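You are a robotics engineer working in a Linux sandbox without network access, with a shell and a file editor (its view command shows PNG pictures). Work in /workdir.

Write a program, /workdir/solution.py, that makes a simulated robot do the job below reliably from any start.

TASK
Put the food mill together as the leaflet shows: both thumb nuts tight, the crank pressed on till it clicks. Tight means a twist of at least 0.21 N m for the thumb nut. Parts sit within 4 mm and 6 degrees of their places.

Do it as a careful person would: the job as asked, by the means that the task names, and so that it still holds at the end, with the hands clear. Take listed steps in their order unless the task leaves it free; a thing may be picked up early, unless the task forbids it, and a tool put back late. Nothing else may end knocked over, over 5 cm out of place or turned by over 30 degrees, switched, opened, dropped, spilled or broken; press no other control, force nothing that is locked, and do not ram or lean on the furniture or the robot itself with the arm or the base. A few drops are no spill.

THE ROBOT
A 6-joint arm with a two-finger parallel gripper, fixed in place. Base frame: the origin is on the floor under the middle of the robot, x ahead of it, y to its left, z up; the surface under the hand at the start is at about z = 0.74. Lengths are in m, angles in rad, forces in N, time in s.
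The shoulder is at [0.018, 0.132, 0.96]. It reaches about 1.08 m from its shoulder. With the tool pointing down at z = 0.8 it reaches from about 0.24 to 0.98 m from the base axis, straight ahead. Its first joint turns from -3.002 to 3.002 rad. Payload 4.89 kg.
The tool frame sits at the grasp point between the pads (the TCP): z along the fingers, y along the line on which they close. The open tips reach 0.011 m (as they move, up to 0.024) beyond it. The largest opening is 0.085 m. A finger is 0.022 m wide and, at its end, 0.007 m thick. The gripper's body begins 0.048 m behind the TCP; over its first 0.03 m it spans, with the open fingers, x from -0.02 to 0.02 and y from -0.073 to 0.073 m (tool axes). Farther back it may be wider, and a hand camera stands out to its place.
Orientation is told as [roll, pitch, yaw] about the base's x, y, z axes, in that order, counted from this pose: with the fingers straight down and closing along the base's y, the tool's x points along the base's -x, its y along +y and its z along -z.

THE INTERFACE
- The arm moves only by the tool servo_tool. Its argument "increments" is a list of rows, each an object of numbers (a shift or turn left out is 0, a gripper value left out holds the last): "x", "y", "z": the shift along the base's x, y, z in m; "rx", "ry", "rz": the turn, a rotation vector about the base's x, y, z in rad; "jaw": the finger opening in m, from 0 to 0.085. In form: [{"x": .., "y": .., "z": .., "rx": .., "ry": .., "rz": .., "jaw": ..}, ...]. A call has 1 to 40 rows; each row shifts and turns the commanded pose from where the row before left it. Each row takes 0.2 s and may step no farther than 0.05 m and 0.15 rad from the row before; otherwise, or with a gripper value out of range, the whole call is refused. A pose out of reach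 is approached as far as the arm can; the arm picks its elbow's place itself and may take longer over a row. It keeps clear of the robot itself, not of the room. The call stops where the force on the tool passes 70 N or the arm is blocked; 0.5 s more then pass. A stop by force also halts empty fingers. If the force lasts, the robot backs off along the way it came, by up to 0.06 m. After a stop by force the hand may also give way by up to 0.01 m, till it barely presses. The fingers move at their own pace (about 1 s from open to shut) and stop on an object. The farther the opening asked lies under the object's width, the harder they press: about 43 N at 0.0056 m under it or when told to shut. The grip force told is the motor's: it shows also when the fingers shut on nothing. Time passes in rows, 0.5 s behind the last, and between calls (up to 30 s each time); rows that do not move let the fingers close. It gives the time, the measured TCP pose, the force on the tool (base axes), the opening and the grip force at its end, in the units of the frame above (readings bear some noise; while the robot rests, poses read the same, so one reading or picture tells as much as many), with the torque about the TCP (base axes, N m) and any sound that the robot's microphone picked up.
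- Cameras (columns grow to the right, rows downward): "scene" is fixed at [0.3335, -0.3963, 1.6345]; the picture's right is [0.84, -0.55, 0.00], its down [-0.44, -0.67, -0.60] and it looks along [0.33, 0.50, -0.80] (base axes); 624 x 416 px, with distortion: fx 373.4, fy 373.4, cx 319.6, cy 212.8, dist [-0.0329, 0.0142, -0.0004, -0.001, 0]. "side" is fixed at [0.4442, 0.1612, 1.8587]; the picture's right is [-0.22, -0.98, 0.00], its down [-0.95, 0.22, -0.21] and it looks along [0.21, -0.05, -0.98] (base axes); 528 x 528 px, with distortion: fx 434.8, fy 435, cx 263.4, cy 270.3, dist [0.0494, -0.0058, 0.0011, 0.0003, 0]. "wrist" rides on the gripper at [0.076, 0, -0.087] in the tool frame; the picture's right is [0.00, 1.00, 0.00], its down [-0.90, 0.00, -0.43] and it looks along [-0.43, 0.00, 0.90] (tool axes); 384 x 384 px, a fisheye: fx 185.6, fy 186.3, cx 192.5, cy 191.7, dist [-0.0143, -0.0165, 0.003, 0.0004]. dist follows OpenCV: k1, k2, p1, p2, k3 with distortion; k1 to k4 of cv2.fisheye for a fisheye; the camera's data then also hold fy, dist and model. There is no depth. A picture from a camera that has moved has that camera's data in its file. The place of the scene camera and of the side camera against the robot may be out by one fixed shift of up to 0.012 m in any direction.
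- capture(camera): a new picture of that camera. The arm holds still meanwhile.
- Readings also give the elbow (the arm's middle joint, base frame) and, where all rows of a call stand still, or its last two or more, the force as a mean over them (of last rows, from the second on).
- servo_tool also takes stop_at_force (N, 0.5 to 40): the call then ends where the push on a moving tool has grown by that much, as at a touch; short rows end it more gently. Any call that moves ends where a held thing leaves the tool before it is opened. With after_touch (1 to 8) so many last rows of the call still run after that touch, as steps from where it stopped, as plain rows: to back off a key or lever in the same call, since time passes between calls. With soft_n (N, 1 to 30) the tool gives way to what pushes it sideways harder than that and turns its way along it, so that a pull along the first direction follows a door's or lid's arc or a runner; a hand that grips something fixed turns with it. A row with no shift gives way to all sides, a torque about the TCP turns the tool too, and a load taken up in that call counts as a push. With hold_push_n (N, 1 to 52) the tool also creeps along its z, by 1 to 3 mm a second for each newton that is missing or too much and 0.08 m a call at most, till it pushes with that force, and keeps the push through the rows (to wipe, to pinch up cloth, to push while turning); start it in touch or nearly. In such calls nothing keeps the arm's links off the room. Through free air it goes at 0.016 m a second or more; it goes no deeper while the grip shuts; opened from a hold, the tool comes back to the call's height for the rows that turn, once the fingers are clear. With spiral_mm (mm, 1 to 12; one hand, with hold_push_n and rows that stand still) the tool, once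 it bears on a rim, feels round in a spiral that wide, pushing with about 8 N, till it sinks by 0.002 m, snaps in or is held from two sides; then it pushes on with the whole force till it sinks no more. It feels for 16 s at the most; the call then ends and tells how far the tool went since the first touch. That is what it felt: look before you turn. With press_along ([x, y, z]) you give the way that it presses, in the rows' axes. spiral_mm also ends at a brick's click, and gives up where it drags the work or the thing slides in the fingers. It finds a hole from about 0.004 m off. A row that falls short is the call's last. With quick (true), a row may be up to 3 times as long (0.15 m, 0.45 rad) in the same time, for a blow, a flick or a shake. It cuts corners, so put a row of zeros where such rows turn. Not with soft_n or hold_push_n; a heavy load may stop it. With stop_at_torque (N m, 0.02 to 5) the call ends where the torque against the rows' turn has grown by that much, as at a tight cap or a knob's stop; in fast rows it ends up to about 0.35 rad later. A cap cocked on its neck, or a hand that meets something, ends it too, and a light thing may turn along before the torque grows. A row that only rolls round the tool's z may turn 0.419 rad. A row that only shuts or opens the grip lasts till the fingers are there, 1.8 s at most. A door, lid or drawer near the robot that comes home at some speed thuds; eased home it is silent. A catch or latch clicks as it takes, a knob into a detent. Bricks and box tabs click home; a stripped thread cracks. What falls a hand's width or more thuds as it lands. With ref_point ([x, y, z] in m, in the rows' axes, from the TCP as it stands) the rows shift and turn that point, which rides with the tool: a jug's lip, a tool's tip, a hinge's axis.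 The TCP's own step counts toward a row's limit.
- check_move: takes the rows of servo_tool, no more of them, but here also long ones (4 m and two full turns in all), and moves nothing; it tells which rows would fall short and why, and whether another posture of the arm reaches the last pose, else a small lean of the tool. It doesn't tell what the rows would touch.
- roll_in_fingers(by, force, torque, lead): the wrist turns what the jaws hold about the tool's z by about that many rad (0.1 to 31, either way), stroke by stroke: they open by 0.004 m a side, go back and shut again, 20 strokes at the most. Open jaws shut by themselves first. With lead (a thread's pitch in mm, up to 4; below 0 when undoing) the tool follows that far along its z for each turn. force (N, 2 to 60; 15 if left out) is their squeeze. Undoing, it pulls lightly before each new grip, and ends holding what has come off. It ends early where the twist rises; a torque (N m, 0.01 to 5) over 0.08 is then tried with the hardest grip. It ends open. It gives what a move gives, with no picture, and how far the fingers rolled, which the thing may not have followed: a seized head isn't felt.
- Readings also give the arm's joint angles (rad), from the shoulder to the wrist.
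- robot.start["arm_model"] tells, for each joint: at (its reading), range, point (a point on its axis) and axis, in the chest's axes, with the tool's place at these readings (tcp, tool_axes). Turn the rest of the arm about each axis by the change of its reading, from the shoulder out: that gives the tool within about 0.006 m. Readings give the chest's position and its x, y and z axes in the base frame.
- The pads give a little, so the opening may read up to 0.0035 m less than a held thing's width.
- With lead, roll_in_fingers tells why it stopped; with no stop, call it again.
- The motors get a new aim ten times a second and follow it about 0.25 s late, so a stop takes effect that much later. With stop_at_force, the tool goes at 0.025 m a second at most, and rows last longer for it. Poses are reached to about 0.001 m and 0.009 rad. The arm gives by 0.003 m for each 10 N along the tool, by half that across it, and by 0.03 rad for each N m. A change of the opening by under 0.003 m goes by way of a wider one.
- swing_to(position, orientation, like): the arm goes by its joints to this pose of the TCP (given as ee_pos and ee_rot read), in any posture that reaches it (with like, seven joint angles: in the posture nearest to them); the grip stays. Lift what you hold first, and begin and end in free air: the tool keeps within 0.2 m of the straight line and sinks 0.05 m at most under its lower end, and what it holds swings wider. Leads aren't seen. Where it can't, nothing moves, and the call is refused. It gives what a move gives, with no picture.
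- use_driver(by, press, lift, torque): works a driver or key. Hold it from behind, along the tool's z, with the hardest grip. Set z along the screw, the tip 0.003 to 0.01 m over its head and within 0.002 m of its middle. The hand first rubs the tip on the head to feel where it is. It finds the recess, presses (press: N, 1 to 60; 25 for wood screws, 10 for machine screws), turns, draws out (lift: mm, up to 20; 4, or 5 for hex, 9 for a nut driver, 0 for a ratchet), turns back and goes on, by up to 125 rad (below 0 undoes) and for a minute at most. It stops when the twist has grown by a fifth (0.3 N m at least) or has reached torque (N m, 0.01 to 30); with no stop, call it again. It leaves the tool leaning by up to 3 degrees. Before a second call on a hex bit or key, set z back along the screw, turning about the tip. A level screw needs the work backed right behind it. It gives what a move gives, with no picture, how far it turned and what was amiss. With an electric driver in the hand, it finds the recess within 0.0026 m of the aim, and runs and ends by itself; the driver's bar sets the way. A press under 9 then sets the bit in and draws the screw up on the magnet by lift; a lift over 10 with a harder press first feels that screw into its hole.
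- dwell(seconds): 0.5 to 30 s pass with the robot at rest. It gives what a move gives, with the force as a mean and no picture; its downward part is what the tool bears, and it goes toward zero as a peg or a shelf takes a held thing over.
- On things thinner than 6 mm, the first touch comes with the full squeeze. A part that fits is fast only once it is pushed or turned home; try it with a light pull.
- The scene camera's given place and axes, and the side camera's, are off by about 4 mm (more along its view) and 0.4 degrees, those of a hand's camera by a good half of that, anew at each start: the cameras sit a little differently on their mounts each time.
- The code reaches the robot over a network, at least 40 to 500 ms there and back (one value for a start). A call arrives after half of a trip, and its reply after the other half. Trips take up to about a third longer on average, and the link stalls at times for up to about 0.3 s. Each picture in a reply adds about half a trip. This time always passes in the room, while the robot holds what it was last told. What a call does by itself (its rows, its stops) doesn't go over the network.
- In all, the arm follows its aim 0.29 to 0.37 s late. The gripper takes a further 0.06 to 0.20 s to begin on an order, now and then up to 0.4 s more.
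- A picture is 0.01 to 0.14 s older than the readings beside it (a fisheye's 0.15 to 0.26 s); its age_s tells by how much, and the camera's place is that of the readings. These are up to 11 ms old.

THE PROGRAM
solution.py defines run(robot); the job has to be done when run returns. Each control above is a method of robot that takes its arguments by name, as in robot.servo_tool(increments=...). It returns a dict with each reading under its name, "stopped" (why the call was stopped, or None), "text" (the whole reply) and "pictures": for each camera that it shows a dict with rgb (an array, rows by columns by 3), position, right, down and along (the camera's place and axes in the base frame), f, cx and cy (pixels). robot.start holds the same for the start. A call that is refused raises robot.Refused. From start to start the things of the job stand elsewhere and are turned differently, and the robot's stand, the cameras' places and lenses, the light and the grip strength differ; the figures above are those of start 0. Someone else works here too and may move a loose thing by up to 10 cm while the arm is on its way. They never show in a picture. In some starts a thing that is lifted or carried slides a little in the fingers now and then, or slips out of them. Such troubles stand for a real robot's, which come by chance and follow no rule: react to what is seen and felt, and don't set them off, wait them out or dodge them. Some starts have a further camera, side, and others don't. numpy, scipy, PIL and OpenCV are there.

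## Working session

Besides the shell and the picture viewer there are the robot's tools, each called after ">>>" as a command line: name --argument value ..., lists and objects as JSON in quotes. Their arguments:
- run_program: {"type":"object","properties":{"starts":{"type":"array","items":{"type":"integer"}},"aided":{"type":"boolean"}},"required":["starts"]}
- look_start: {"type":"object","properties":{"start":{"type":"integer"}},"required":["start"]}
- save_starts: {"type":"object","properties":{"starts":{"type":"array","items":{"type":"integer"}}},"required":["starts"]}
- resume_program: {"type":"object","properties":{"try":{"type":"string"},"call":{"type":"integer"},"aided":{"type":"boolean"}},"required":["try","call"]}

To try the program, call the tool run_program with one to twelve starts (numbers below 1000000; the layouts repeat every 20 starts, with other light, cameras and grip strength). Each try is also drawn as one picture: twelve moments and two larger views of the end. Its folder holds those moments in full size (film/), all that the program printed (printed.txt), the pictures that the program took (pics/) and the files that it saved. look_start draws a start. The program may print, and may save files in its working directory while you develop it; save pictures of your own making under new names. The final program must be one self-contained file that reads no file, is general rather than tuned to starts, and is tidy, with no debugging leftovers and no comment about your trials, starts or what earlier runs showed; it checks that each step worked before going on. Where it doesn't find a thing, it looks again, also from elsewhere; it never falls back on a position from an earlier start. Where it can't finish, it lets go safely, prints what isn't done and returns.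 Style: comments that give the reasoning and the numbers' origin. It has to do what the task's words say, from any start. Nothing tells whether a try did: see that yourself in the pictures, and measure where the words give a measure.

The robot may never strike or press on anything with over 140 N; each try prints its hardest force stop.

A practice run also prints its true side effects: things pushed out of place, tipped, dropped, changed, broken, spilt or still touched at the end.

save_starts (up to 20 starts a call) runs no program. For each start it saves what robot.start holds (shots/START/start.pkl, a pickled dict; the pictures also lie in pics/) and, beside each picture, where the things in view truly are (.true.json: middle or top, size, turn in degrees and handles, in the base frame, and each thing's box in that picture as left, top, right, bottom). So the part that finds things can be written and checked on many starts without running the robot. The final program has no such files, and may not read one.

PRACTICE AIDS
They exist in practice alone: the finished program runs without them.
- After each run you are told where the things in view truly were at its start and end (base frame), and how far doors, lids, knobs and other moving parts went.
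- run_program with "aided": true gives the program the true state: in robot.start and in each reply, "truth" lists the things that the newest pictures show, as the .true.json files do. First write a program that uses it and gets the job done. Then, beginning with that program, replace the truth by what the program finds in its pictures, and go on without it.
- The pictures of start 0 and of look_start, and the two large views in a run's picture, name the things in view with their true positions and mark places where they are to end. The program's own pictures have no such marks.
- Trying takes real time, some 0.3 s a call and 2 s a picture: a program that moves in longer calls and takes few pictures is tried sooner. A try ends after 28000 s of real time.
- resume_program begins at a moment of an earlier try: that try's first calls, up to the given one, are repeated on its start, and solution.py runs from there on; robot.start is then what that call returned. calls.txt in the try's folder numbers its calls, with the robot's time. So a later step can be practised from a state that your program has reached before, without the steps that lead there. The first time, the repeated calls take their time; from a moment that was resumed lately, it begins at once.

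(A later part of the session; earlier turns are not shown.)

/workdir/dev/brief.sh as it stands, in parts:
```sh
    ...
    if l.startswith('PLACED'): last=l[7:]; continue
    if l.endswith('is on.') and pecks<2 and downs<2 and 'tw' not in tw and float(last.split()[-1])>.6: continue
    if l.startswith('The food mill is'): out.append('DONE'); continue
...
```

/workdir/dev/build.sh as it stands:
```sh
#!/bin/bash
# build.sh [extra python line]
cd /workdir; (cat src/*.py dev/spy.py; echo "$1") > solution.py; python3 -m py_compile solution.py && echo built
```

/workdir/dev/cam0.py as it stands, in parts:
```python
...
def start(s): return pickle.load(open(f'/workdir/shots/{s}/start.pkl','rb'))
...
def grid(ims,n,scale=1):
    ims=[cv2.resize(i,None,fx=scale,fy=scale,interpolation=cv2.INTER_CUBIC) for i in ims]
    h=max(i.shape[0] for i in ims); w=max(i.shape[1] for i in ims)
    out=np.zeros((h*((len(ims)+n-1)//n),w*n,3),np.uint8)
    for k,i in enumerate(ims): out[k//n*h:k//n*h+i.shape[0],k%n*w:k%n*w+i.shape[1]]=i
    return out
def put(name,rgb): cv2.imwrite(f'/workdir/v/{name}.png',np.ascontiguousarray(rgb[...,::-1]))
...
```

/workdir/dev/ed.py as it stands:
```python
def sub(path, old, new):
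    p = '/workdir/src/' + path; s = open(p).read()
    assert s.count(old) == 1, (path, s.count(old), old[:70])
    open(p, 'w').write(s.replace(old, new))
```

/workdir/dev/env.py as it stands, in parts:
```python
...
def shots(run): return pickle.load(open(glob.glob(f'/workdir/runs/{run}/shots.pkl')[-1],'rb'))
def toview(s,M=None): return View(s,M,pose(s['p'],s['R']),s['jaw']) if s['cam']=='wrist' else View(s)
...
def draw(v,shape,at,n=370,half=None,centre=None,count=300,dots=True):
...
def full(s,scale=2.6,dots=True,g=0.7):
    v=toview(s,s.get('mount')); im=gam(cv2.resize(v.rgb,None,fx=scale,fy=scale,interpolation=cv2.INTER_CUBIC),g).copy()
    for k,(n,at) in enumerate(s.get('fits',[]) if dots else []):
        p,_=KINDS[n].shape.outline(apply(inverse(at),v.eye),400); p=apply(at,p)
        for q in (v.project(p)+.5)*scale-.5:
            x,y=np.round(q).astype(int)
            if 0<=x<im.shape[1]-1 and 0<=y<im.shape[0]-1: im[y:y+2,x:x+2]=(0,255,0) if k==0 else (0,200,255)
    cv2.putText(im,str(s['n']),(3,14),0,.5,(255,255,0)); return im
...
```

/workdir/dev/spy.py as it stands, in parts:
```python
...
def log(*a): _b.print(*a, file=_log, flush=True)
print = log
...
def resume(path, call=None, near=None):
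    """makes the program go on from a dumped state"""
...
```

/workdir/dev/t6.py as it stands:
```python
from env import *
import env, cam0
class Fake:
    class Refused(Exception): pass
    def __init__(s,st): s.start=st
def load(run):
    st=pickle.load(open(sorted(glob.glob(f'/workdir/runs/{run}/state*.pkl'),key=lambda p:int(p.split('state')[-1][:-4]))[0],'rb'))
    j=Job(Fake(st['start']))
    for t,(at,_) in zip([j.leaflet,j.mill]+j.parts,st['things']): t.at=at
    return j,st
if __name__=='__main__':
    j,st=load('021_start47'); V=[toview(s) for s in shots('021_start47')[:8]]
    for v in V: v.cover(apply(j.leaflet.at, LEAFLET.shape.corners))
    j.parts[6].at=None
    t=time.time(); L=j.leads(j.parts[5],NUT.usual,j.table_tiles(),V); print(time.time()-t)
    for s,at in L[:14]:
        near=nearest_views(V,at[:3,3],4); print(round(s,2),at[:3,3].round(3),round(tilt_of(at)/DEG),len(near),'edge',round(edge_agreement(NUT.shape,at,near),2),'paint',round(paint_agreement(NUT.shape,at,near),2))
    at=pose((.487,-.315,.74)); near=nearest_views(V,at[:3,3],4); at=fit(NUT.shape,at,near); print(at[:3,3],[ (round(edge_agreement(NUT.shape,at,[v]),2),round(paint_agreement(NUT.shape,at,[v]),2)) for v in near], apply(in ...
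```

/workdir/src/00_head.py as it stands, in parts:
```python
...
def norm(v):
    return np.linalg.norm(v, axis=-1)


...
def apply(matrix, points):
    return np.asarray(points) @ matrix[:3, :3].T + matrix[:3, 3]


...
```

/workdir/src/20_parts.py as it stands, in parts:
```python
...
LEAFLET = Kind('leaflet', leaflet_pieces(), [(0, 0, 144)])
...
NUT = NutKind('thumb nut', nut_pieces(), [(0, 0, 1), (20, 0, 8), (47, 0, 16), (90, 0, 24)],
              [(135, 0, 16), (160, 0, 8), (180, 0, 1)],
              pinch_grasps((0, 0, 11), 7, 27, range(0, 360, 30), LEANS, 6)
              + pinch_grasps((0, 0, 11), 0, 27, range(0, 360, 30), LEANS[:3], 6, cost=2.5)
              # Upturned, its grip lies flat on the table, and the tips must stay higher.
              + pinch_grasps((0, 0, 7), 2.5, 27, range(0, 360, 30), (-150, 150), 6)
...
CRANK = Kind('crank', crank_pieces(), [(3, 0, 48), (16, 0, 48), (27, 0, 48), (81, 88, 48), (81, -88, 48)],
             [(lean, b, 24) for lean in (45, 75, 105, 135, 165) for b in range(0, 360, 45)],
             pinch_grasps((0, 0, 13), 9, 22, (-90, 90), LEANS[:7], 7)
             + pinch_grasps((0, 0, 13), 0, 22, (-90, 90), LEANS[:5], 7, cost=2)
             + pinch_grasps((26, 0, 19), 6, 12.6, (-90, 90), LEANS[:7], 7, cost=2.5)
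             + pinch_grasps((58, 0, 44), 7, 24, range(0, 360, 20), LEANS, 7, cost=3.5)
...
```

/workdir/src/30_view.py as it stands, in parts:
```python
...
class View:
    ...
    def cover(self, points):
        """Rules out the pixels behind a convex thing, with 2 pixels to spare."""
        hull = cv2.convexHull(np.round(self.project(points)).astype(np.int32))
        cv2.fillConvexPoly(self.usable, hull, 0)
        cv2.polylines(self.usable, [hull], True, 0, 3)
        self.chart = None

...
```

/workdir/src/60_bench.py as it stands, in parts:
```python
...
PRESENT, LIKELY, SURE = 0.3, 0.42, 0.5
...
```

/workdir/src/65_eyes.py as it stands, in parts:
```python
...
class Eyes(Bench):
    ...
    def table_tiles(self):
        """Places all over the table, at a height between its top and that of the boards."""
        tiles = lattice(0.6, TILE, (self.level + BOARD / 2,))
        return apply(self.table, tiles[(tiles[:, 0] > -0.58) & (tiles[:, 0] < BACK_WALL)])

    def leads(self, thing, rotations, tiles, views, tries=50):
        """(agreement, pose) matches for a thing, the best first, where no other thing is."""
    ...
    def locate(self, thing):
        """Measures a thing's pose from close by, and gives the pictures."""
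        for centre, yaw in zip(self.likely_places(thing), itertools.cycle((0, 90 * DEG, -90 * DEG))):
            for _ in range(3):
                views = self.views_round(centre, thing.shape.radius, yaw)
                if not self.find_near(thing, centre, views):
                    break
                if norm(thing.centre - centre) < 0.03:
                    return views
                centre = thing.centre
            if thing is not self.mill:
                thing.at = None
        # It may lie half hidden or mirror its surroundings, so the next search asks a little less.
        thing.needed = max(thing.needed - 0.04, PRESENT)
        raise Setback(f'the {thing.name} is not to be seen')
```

```bash
cd /workdir/dev && export OMP_NUM_THREADS=1 OPENBLAS_NUM_THREADS=1 && python3 - <<'E'
from ed import sub
sub('65_eyes.py','thing.needed = max(thing.needed - 0.04, PRESENT)','thing.needed -= 0.04 * (thing.needed > LIKELY)')
E
cat > t10.py <<'E'
from t6 import *
GT=pickle.load(open('gt.pkl','rb'))
runs={}
for r in sorted(glob.glob('/workdir/runs/02[129]_*')+glob.glob('/workdir/runs/03[013]_*')): r=os.path.basename(r); runs[int(r[9:])%20]=r
for k in sorted(runs)[int(sys.argv[1])::2]:
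    r=runs[k]; j,st=load(r); V=[toview(s) for s in shots(r)[:12] if s['cam']=='wrist' and s['p'][2]>0.97 and abs(s['R'][2,2])>.999][-8:]
    for v in V: v.cover(apply(j.leaflet.at, LEAFLET.shape.corners))
    T=[j.mill]+j.parts; out=[]; t=time.time()
    for th in T: th.at=None
    for i,th in enumerate(T):
        G=[apply(GT[k][m][1],th.shape.centre) for m in ((6,7) if th.kind is NUT else (i,))]
        L=j.leads(th,th.kind.usual,j.table_tiles(),V); ok=[min(norm(apply(at,th.shape.centre)-g) for g in G)<.03 for _,at in L]
        a=max([s for (s,_),o in zip(L,ok) if o]+[0]); f=max([s for (s,_),o in zip(L,ok) if not o]+[0])
        out.append('%s %.2f/%.2f%s'%(th.name[-5:],a,f,'!!' if f>a or a<.42 and i else ''))
        if L and L[0][0]>(LIKELY if i else PRESENT): th.at=L[0][1]
    print(r[9:],' '.join(out),round(time.time()-t),flush=True)
E
(timeout 560 python3 t10.py 0 > /tmp/a0 & timeout 560 python3 t10.py 1 > /tmp/a1; wait); cat /tmp/a0 /tmp/a1
```

```text
100 stand 0.63/0.15 bowl 0.66/0.25 opper 0.75/0.30  disc 0.91/0.47 rotor 0.65/0.41 e bar 0.73/0.31 b nut 0.72/0.36 b nut 0.71/0.36 crank 0.48/0.44 35
122 stand 0.63/0.14 bowl 0.67/0.32 opper 0.68/0.30  disc 0.81/0.36 rotor 0.57/0.28 e bar 0.70/0.27 b nut 0.70/0.43 b nut 0.63/0.43 crank 0.47/0.36 35
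84 stand 0.67/0.17 bowl 0.74/0.30 opper 0.64/0.37  disc 0.89/0.45 rotor 0.62/0.29 e bar 0.77/0.43 b nut 0.72/0.37 b nut 0.68/0.37 crank 0.62/0.47 36
106 stand 0.73/0.27 bowl 0.75/0.36 opper 0.77/0.38  disc 0.89/0.43 rotor 0.73/0.36 e bar 0.78/0.43 b nut 0.76/0.35 b nut 0.71/0.35 crank 0.67/0.49 38
108 stand 0.69/0.23 bowl 0.77/0.25 opper 0.75/0.40  disc 0.90/0.48 rotor 0.74/0.42 e bar 0.78/0.46 b nut 0.69/0.37 b nut 0.67/0.37 crank 0.72/0.46 41
130 stand 0.69/0.21 bowl 0.81/0.31 opper 0.69/0.32  disc 0.88/0.39 rotor 0.70/0.27 e bar 0.78/0.32 b nut 0.87/0.34 b nut 0.69/0.34 crank 0.42/0.47!! 39
132 stand 0.74/0.21 bowl 0.78/0.31 opper 0.79/0.34  disc 0.90/0.48 rotor 0.78/0.54 e bar 0.77/0.44 b nut 0.88/0.43 b nut 0.82/0.43 crank 0.66/0.50 36
134 stand 0.71/0.17 bowl 0.74/0.31 opper 0.74/0.37  disc 0.91/0.44 rotor 0.68/0.51 e bar 0.78/0.39 b nut 0.82/0.31 b nut 0.68/0.31 crank 0.76/0.49 38
76 stand 0.69/0.20 bowl 0.73/0.28 opper 0.70/0.34  disc 0.94/0.40 rotor 0.76/0.36 e bar 0.75/0.37 b nut 0.76/0.31 b nut 0.74/0.31 crank 0.56/0.47 38
58 stand 0.68/0.16 bowl 0.78/0.36 opper 0.73/0.36  disc 0.87/0.51 rotor 0.77/0.42 e bar 0.76/0.42 b nut 0.85/0.42 b nut 0.72/0.42 crank 0.70/0.46 40
121 stand 0.73/0.21 bowl 0.77/0.34 opper 0.78/0.37  disc 0.94/0.42 rotor 0.75/0.34 e bar 0.76/0.36 b nut 0.77/0.45 b nut 0.76/0.45 crank 0.71/0.46 37
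103 stand 0.70/0.20 bowl 0.75/0.32 opper 0.68/0.34  disc 0.86/0.45 rotor 0.72/0.42 e bar 0.76/0.41 b nut 0.70/0.30 b nut 0.36/0.30!! crank 0.62/0.46 37
125 stand 0.68/0.28 bowl 0.75/0.31 opper 0.81/0.34  disc 0.90/0.45 rotor 0.70/0.40 e bar 0.73/0.48 b nut 0.87/0.31 b nut 0.71/0.31 crank 0.55/0.45 35
127 stand 0.66/0.23 bowl 0.74/0.30 opper 0.69/0.37  disc 0.84/0.40 rotor 0.70/0.34 e bar 0.79/0.40 b nut 0.80/0.28 b nut 0.77/0.28 crank 0.57/0.44 37
129 stand 0.61/0.18 bowl 0.79/0.28 opper 0.80/0.35  disc 0.91/0.45 rotor 0.81/0.41 e bar 0.83/0.47 b nut 0.74/0.41 b nut 0.71/0.41 crank 0.66/0.49 40
111 stand 0.66/0.18 bowl 0.72/0.35 opper 0.69/0.34  disc 0.85/0.42 rotor 0.66/0.41 e bar 0.75/0.53 b nut 0.77/0.36 b nut 0.71/0.36 crank 0.60/0.46 41
53 stand 0.65/0.25 bowl 0.73/0.23 opper 0.73/0.36  disc 0.90/0.45 rotor 0.72/0.38 e bar 0.60/0.49 b nut 0.67/0.40 b nut 0.53/0.40 crank 0.56/0.44 35
55 stand 0.65/0.23 bowl 0.70/0.26 opper 0.77/0.32  disc 0.84/0.41 rotor 0.68/0.37 e bar 0.73/0.42 b nut 0.72/0.38 b nut 0.71/0.38 crank 0.58/0.43 36
77 stand 0.71/0.19 bowl 0.75/0.38 opper 0.70/0.37  disc 0.86/0.40 rotor 0.73/0.29 e bar 0.80/0.40 b nut 0.70/0.31 b nut 0.45/0.31 crank 0.66/0.43 37
59 stand 0.71/0.28 bowl 0.76/0.32 opper 0.81/0.36  disc 0.95/0.43 rotor 0.71/0.54 e bar 0.79/0.45 b nut 0.83/0.35 b nut 0.78/0.35 crank 0.64/0.48 40
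```

```bash
cd /workdir && sed -i "s/if l.endswith('is on.') and pecks<2/if l.endswith('is on.') and not last: continue\n    if l.endswith('is on.') and pecks<2/" dev/brief.sh && cat >> dev/spy.py <<'E'
def resume_any(cases):
    """picks the case whose logged time at that call is nearest to the robot's"""
    global run
    inner = run
    def run(robot):
        import glob, re
        def when(c):
            l = [l for l in open(f'/workdir/runs/{c[0]}/log.txt') if l.startswith(f'#{c[1]} ')][0]
            return float(l.split('} ')[1].split()[0])
        c = min(cases, key=lambda c: abs(when(c) - robot.start['time_s']))
        f = max((f for f in glob.glob(f'/workdir/runs/{c[0]}/state*.pkl') if int(f.split('state')[-1][:-4]) <= c[1]), key=lambda f: int(f.split('state')[-1][:-4]))
        resume(f, c[1], c[2]); inner(robot)
E
for k in 122 127 130; do grep -A7 FORCED runs/033_start$k/log.txt | tail -4 | cut -c1-70; done;  dev/build.sh "resume_any([('033_start122',172,(0.75,-0.14,0.74)),('033_start127',164,(0.615,-0.03,0.74)),('033_start130',98,(0.7,0.2,0.74))])"
```

```text
#170 servo {'n': 4, 'd': [0.0, 0.0, 0.0]} 358.0 [0.7546, -0.1394, 0.90
#171 servo {'n': 2, 'd': [0.0, 0.0, 0.0], 'jaw': 0.032} 359.7 [0.7546,
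#172 servo {'stop_at_force': 12, 'n': 4, 'd': [0.1, -0.4, 55.0]} 363.1
#173 servo {'n': 6, 'd': [56.6, -90.7, -72.8], 'jaw': 0.085} 365.1 [0.
#162 servo {'n': 4, 'd': [0.0, 0.0, 0.0]} 335.2 [0.6151, -0.0315, 0.95
#163 servo {'n': 2, 'd': [0.0, 0.0, 0.0], 'jaw': 0.032} 336.9 [0.6151,
#164 servo {'stop_at_force': 12, 'n': 4, 'd': [4.6, -5.6, 54.5]} 340.1
#165 servo {'n': 7, 'd': [-17.1, -98.3, -116.7], 'jaw': 0.085} 342.2 [
#96 servo {'n': 4, 'd': [0.0, 0.0, 0.0]} 199.8 [0.704, 0.2418, 0.9672]
#97 servo {'n': 2, 'd': [0.0, 0.0, 0.0], 'jaw': 0.0257} 201.2 [0.704, 
#98 servo {'stop_at_force': 12, 'n': 4, 'd': [-10.8, 13.7, 52.2]} 204.
#99 servo {'n': 7, 'd': [96.1, 44.0, -119.7], 'jaw': 0.085} 206.7 [0.7
built
```

>>> resume_program --try "033_start122" --call 172

```text
start 122: the program ran to its end; ended at 1225 s after 333 calls; force stops 0; side effects: none; picture: runs/034_start122/film.png
truly, at the start (base frame, m): mill stand middle [0.565, -0.102, 0.823], turned 46.0 degrees; pulp bowl middle [0.598, 0.226, 0.776], turned 38.0 degrees; mill hopper middle [0.811, 0.232, 0.782], turned 4.0 degrees; sieve disc middle [0.538, -0.306, 0.756], turned -93.0 degrees; mill rotor middle [0.839, -0.155, 0.789], turned 114.0 degrees; bridge bar middle [0.85, -0.41, 0.769], turned -90.0 degrees; thumb nut middle [0.744, -0.214, 0.748], turned 141.0 degrees; thumb nut middle [0.674, -0.301, 0.758], turned -92.0 degrees; mill crank middle [0.55, -0.442, 0.767], turned 165.0 degrees
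truly, at the end (base frame, m): mill stand middle [0.564, -0.102, 0.823], turned 46.0 degrees; pulp bowl middle [0.564, -0.102, 0.78], turned 61.0 degrees; mill hopper middle [0.564, -0.102, 0.842], turned 46.0 degrees; sieve disc middle [0.564, -0.1, 0.823], turned -90.0 degrees; mill rotor middle [0.563, -0.101, 0.869], turned 68.0 degrees; bridge bar middle [0.564, -0.101, 0.88], turned 45.0 degrees; thumb nut middle [0.502, -0.166, 0.893], turned -172.0 degrees; thumb nut middle [0.627, -0.037, 0.893], turned -116.0 degrees; mill crank middle [0.541, -0.124, 0.931], turned -134.0 degrees; mill parts board middle [0.725, -0.41, 0.754], turned -90.0 degrees; checked tea towel middle [0.68, -0.678, 0.766], its own corners [[0.692, -0.61, 0.741], [0.585, -0.644, 0.741], [0.62, -0.738, 0.741], [0.705, -0.63, 0.778]], 21% lying open
```

>>> resume_program --try "033_start127" --call 164

```text
start 127: the program ran to its end; ended at 1297 s after 417 calls; force stops 0; side effects: none; picture: runs/035_start127/film.png
truly, at the start (base frame, m): mill stand middle [0.676, 0.151, 0.823], turned 11.0 degrees; pulp bowl middle [0.448, 0.382, 0.774], turned -106.0 degrees; mill hopper middle [0.717, 0.497, 0.782], turned 5.0 degrees; sieve disc middle [0.431, -0.008, 0.755], turned 174.0 degrees; mill rotor middle [0.561, -0.144, 0.799], turned 40.0 degrees; bridge bar middle [0.75, -0.16, 0.769], turned -90.0 degrees; thumb nut middle [0.581, -0.257, 0.758], turned 90.0 degrees; thumb nut middle [0.487, -0.315, 0.748], turned -29.0 degrees; mill crank middle [0.872, -0.132, 0.77], turned -161.0 degrees; mill parts board middle [0.625, -0.16, 0.754], turned -90.0 degrees; checked tea towel middle [0.58, -0.428, 0.766], its own corners [[0.592, -0.36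, 0.741], [0.484, -0.394, 0.741], [0.52, -0.488, 0.741], [0.605, -0.38, 0.778]], 21% lying open
truly, at the end (base frame, m): mill stand middle [0.676, 0.151, 0.823], turned 11.0 degrees; pulp bowl middle [0.676, 0.149, 0.78], turned -145.0 degrees; mill hopper middle [0.676, 0.152, 0.842], turned 11.0 degrees; sieve disc middle [0.677, 0.151, 0.823], turned -138.0 degrees; mill rotor middle [0.677, 0.151, 0.869], turned -69.0 degrees; bridge bar middle [0.677, 0.15, 0.88], turned 11.0 degrees; thumb nut middle [0.765, 0.168, 0.893], turned 103.0 degrees; thumb nut middle [0.588, 0.134, 0.893], turned 35.0 degrees; mill crank middle [0.647, 0.144, 0.932], turned -168.0 degrees; mill parts board middle [0.625, -0.16, 0.754], turned -90.0 degrees; checked tea towel middle [0.58, -0.428, 0.766], its own corners [[0.592, -0.36, 0.741], [0.484, -0.394, 0.741], [0.52, -0.488, 0.741], [0.605, -0.38, 0.778]], 21% lying open
```

>>> resume_program --try "033_start130" --call 98

```text
start 130: the program ran to its end; ended at 1739 s after 711 calls; force stops 0; side effects: none; picture: runs/036_start130/film.png
truly, at the start (base frame, m): mill stand middle [0.658, -0.021, 0.823], turned 161.0 degrees; pulp bowl middle [0.455, 0.32, 0.775], turned -153.0 degrees; mill hopper middle [0.792, 0.309, 0.782], turned 179.0 degrees; sieve disc middle [0.445, -0.373, 0.757], turned -131.0 degrees; mill rotor middle [0.639, -0.248, 0.804], turned -179.0 degrees; bridge bar middle [0.746, -0.32, 0.769], turned -89.0 degrees; thumb nut middle [0.475, -0.13, 0.748], turned 30.0 degrees; thumb nut middle [0.672, -0.445, 0.758], turned 39.0 degrees; mill crank middle [0.799, -0.375, 0.763], turned -106.0 degrees; mill parts board middle [0.621, -0.323, 0.754], turned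 -89.0 degrees; checked tea towel middle [0.58, -0.578, 0.766], its own corners [[0.592, -0.51, 0.741], [0.484, -0.544, 0.741], [0.519, -0.638, 0.741], [0.605, -0.53, 0.778]], 21% lying open
truly, at the end (base frame, m): mill stand middle [0.658, -0.022, 0.823], turned 161.0 degrees; pulp bowl middle [0.658, -0.021, 0.78], turned 161.0 degrees; mill hopper middle [0.658, -0.021, 0.842], turned -20.0 degrees; sieve disc middle [0.659, -0.02, 0.823], turned -60.0 degrees; mill rotor middle [0.658, -0.021, 0.869], turned -160.0 degrees; bridge bar middle [0.659, -0.022, 0.88], turned -19.0 degrees; thumb nut middle [0.743, -0.051, 0.893], turned 30.0 degrees; thumb nut middle [0.573, 0.008, 0.893], turned 34.0 degrees; mill crank middle [0.63, -0.011, 0.932], turned 160.0 degrees; bowl board middle [0.628, 0.314, 0.745], turned -90.0 degrees; blue t-shirt middle [0.605, 0.56, 0.772], its own corners (two of the hem, then the upper outer ends) [[0.6, 0.639, 0.741], [0.609, 0.567, 0.741], [0.506, 0.51, 0.741], [0.681, 0.614, 0.741]], the middle of its top edge [0.582, 0.476, 0.745], 20% lying open
```

```bash
cd /workdir; for d in runs/03[456]_*; do dev/brief.sh $d | cut -c1-110 | head -24; done
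```

```text
== runs/034_start122
#178  near rotor [(0.17, [0.6844, -0.1362, 0.7386], 16
#184  near rotor [(0.2, [0.8186, -0.2051, 0.7457], 12
#206  near rotor [(0.46, [0.8126, -0.18, 0.782], 106
#206 grasp 9.3 79 47
#217  hold [-1.1 -0.3  1.1] [ 0.7 -0.3  1.3] edge 0.39 -> 0.45 WIDE 
#220  hold [0. 0. 0.] [0. 0. 0.] edge 0.10 -> 0.10 WIDE 
#224  hold [ 0. -0.  0.] [0. 0. 0.] edge 0.10 -> 0.10 WIDE 
233: bridge bar [ -0.9 0.4 136. ] 0.2 e0.72  shove [-1.2 -0.1 4.3] pecks 7
294: thumb nut [-89.2 1. 145.7] 5.0 e0.68  tw0.47/12 pecks 5
380: thumb nut [ 89.6 -0.9 145.2] 5.9 e0.67  tw0.48/21 pecks 2
DONE
== runs/035_start127
#170  near rotor [(0.24, [0.6942, 0.0533, 0.7593], 32
#176  near rotor [(0.43, [0.6768, 0.0394, 0.7797], 110
#176 grasp 11.6 200 29
#194  near rotor [(0.47, [0.535, 0.4123, 0.7895], 111
#194 grasp 11.3 52 55
#200 Setback: the fingers met something at the rotor.
#208  near rotor [(0.48, [0.5347, 0.4123, 0.7886], 111
#208 grasp 14.3 192 55
#219  hold [ 0. -0. -0.] [0. 0. 0.] edge 0.14 -> 0.14 WIDE 
#223  hold [0. 0. 0.] [0. 0. 0.] edge 0.05 -> 0.05 WIDE 
#227  hold [ 0.3 -0.1 -0.2] [-0.1  0.2  0.2] edge 0.04 -> 0.05 WIDE 
#230  hold [ 0.  0. -0.] [0. 0. 0.] edge 0.06 -> 0.06 WIDE 
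#234  hold [0. 0. 0.] [0. 0. 0.] edge 0.07 -> 0.07 WIDE 
164: rotor [-0.6 0.8 79.3] 0.3 e0.66  pecks 3
279: thumb nut [-89.9 0.9 145.5] 3.2 e0.72  tw0.47/12
#360 Setback: the fingers met something at the thumb nut.
#374 Setback: the fingers met something at the thumb nut.
348: thumb nut [ 90.2 0.8 146. ] 4.1 e0.75  tw0.43/48 tw0.4/48
DONE
== runs/036_start130
#104  near hopper [(0.26, [0.6852, 0.2382, 0.8029], 73
#110  near hopper [(0.53, [0.7053, 0.2588, 0.7989], 73
   #116  w 0.0 29.9 stopped in row 6: the held thing left the tool; the commanded pose is now the measured one
#117 Setback: the hopper is not in the fingers as it should be.
#126  near hopper [(0.54, [0.7196, 0.2627, 0.7994], 73
#135  hold [-3.  -0.3 -1.9] [-2.3  1.6  3.4] edge 0.35 -> 0.61 WIDE 
#237 Setback: the hopper did not go on.
98: hopper [-0.3 -0.3 69.9] 0.1 e0.79  pecks 26
   #290  w 0.0 29.5 stopped in row 9: the held thing left the tool; the commanded pose is now the measured one
#290 Setback: the arm stopped on its way.
#299  near sieve disc [(0.41, [0.4825, -0.3085, 0.7447], 157
#309  hover [ 0.4852 -0.3152  0.7501] 0.3 0.08 
#309 Setback: the sieve disc is no longer where it was.
#317  near sieve disc [(0.38, [0.5358, -0.3849, 0.7536], 159
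414: thumb nut [-89.6 0.5 145.2] 3.3 e0.74  tw0.47/18
488: thumb nut [ 89.4 -0.7 145.5] 2.1 e0.76  tw0.49/19
#569  near crank [(0.37, [0.4395, 0.241, 0.7555], 74
#575  near crank [(0.31, [0.5271, 0.1516, 0.7553], 89
#597  near crank [(0.32, [0.8331, -0.3523, 0.7637], 78
#603  near crank [(0.56, [0.8327, -0.3542, 0.7634], 81
#603 grasp 10.5 194 37
#611 Setback: the crank is not in the fingers as it should be.
#620 grasp 13.1 164 49
```

```bash
cd /workdir/dev && export OMP_NUM_THREADS=1 OPENBLAS_NUM_THREADS=1 && ./brief.sh ../runs/036_* | tail -6 | cut -c1-110; grep -v '^#' ../runs/036_start130/log.txt | sed -n '/0.35 -> 0.61/,/did not go/p' | cut -c1-100 | head -14; python3 - <<'E'
from env import *
L=[('034_start122',214),('034_start122',217),('034_start122',220),('035_start127',217),('035_start127',219),('035_start127',223),('033_start122',87),('036_start130',143)]
def near(r,n): return min(shots(r),key=lambda s:abs(s['n']-n))
put('a',grid([full(near(r,n),.85) for r,n in L],4))
E
```

```text
#706 Setback: the crank is not in the fingers as it should be.
   #707  w 0.0001 26.7 stopped in row 1: the held thing left the tool; the commanded pose is now the measured 
#721 grasp 12.6 165 26
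#763 Setback: the crank does not sit right.
563: crank [ 0.2 -0.6 164.2] 1.1 e0.71  pecks 6 downs 2
DONE
  hold [-3.  -0.3 -1.9] [-2.3  1.6  3.4] edge 0.35 -> 0.61 WIDE 
  mill 1 [-1.   0.6  0. ] 0.07 edge 0.80 from 0.75 
  hold [-0.2 -0.3  1. ] [ 0.  -0.3  0.5] edge 0.60 -> 0.62  
  mill 1 [-0.6  0.3  0. ] 0.16 edge 0.83 from 0.81 
  hold [ 0.2 -0.3  0.4] [ 0.8 -0.3  0.4] edge 0.50 -> 0.62  
  peck [[-0.8, 0.4, -9.1], [-0.5, 0.9, 1.3]] [0. 0. 0.]
  hold [-0.4 -0.1  0.1] [ 0.3 -0.3  0.2] edge 0.57 -> 0.63  
  peck [[-1.5, 0.4, -7.5], [-1.3, -0.5, 1.2]] [ 0.4  0.2 -4.6]
  hold [-0.  0.  0.] [ 0.  -0.5 -0. ] edge 0.61 -> 0.64  
  peck [[-1.0, 0.9, -6.9], [-0.8, -0.6, 1.3]] [ 0.1  0.4 -3.8]
  hold [ 0.2 -0.   0.2] [-0.4  0.   0.1] edge 0.61 -> 0.64  
  peck [[-1.1, 0.9, -3.9], [-1.0, 1.7, 1.5]] [ 0.8 -0.9  2.3]
  hold [-0.2  0.1 -0.3] [ 0.2 -0.5  0.1] edge 0.60 -> 0.64  
  peck [[-0.2, 0.0, -6.9], [0.0, -2.4, 1.2]] [  0.7   0.5 -12.8]
```

View /workdir/v/a.png

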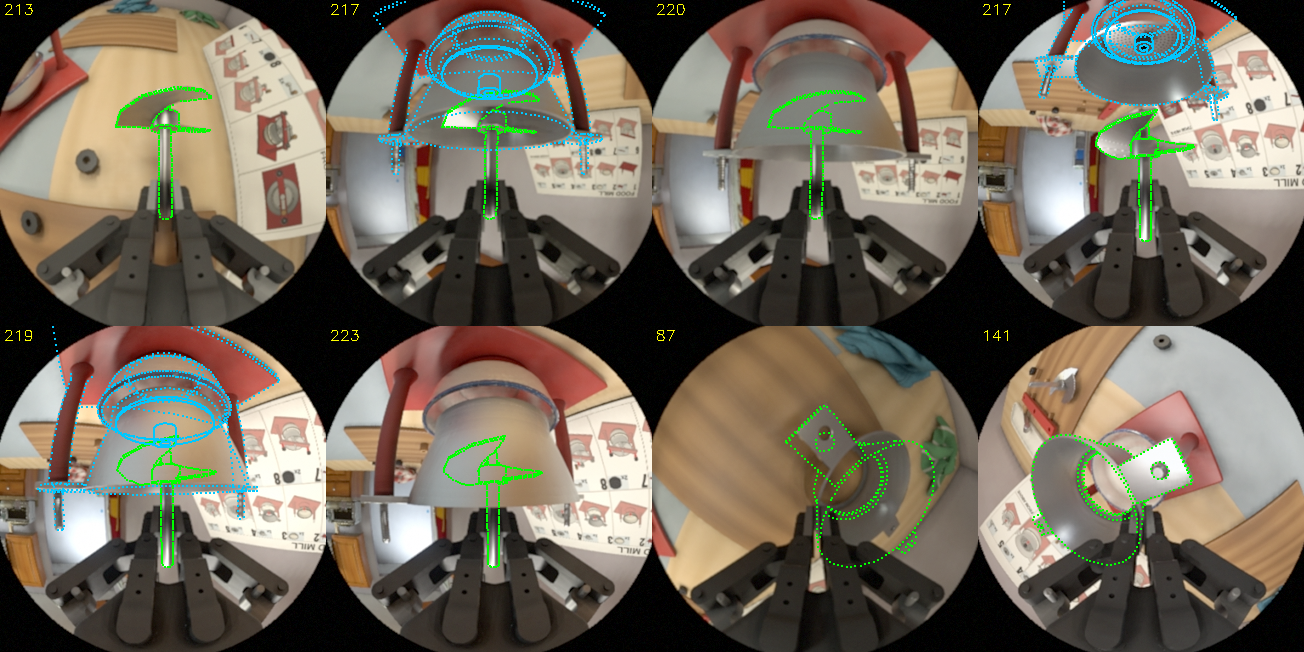

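```bash
cd /workdir/dev && export OMP_NUM_THREADS=1 OPENBLAS_NUM_THREADS=1 && sed -n '/^#603 /,$p' ../runs/036_start130/log.txt | awk '/^#/{n=$1; if ($0 ~ /jaw.: 0.0}/ || $0 ~ /left the tool/) {match($0,/ w [0-9.]+ [0-9.]+/); print n, "shut/left", substr($0,RSTART,RLENGTH)}; next} /None None|mill /{next} {print n,$0}' | sed 's/), (.*//' | cut -c1-105 | head -64; python3 - <<'E'
from env import *
S=[s for s in shots('036_start130') if 603<s['n']<730 and s.get('fits') and s['fits'][0][0]=='crank']
ims=[]
for s in S[:24]:
    im=draw(toview(s,s['mount']),CRANK.shape,s['fits'][0][1],165,0.06); cv2.putText(im,str(s['n']),(3,14),0,.5,(255,0,0)); ims.append(im)
put('a',grid(ims,8))
E
```

```text
#603   near crank [(0.56, [0.8327, -0.3542, 0.7634], 81
#603   near crank [(0.56, [0.8327, -0.3542, 0.7634], 81
#603   grasp 10.495163839451205 194 37
#605   hover [ 0.8327 -0.3541  0.763 ] 80.4 0.6 
#609   hover [ 0.8327 -0.3541  0.763 ] 80.3 0.56 
#610 shut/left  w 0.0278 37.0
#611 Setback: the crank is not in the fingers as it should be.
#620   near crank [(0.61, [0.8352, -0.3456, 0.7674], 88
#620   grasp 13.090500947953482 164 49
#620   grasp 2.898070660528802 308 6
#622   hover [ 0.8353 -0.3455  0.7671] 88.9 0.71 
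#624   hover [ 0.8353 -0.3456  0.7673] 89.1 0.64 
#625 shut/left  w 0.006 35.5
#627   hold [-0.  -0.1  0. ] [-0.1 -0.4 -0.2] edge 0.77 -> 0.80  
#638   near crank [(0.51, [0.6597, 0.3942, 0.7603], 71
#638   near crank [(0.51, [0.6597, 0.3942, 0.7603], 71
#638   grasp 9.712474981885416 41 42
#640   hover [0.6598 0.3947 0.7606] 73.7 0.53 
#642   hover [0.6596 0.3952 0.7605] 78.0 0.63 
#643 shut/left  w 0.0234 36.6
#644 shut/left  w 0.0 30.3
#645 Setback: the crank is not in the fingers as it should be.
#654   near crank [(0.5, [0.6575, 0.3939, 0.76], 82
#654   near crank [(0.5, [0.6575, 0.3939, 0.76], 82
#654   grasp 12.649652136068998 56 54
#656   hover [0.6578 0.3938 0.7592] 82.2 0.57 
#660   hover [0.658  0.3936 0.7591] 81.6 0.59 
#660 Setback: the fingers met something at the crank.
#668   near crank [(0.51, [0.6575, 0.3939, 0.7609], 82
#668   near crank [(0.51, [0.6575, 0.3939, 0.7609], 82
#668   grasp 15.16186270940755 196 26
#668   grasp 2.694672152076529 308 10
#670   hover [0.6573 0.3939 0.7608] 82.4 0.59 
#672   hover [0.6574 0.394  0.761 ] 82.2 0.56 
#673 shut/left  w 0.006 35.8
#675   hold [-0.1  0.1 -0.3] [-0.  -0.8  0.2] edge 0.59 -> 0.65  
#686   near crank [(0.51, [0.6589, 0.394, 0.7607], 78
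#686   near crank [(0.51, [0.6589, 0.394, 0.7607], 78
#686   grasp 10.00910481543593 56 49
#688   hover [0.6589 0.3943 0.7601] 80.8 0.53 
#692   hover [0.6591 0.3944 0.7596] 81.3 0.58 
#692 Setback: the fingers met something at the crank.
#700   near crank [(0.5, [0.6586, 0.3945, 0.7609], 83
#700   near crank [(0.5, [0.6586, 0.3945, 0.7609], 83
#700   grasp 13.284022244347792 43 38
#700   grasp 2.6735500878834912 308 9
#702   hover [0.6586 0.3945 0.7609] 82.4 0.6 
#704   hover [0.6587 0.3945 0.7611] 81.6 0.6 
#705 shut/left  w 0.0058 35.7
#706 Setback: the crank is not in the fingers as it should be.
#707 shut/left  w 0.0001 26.7
#715   near crank [(0.61, [0.6444, 0.4226, 0.7602], 79
#721   near crank [(0.62, [0.6443, 0.4218, 0.7603], 82
#721   grasp 12.639523308481046 165 26
#723   hover [0.6442 0.4219 0.7601] 82.5 0.57 
#725   hover [0.644  0.4219 0.7606] 83.6 0.62 
#726 shut/left  w 0.0235 37.2
#728   hold [-0.2  0.3  0.1] [ 0.8  3.2 -2.1] edge 0.54 -> 0.65  
#730   hold [0.5 0.1 0.4] [ 0.4 -0.8  0.3] edge 0.59 -> 0.73  
#732   hold [-0.  0. -0.] [0. 0. 0.] edge 0.69 -> 0.69  
#736   hold [ 0.3 -0.   0.1] [0.3 0.1 0.5] edge 0.70 -> 0.72  
#736   peck [[-0.6, 0.3, 0.5]] [0. 0. 0.]
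#740   hold [ 0. -0.  0.] [0. 0. 0.] edge 0.73 -> 0.73  
#740   peck [[-0.6, 0.1, 0.5]] [-0.4  0.   0. ]
```

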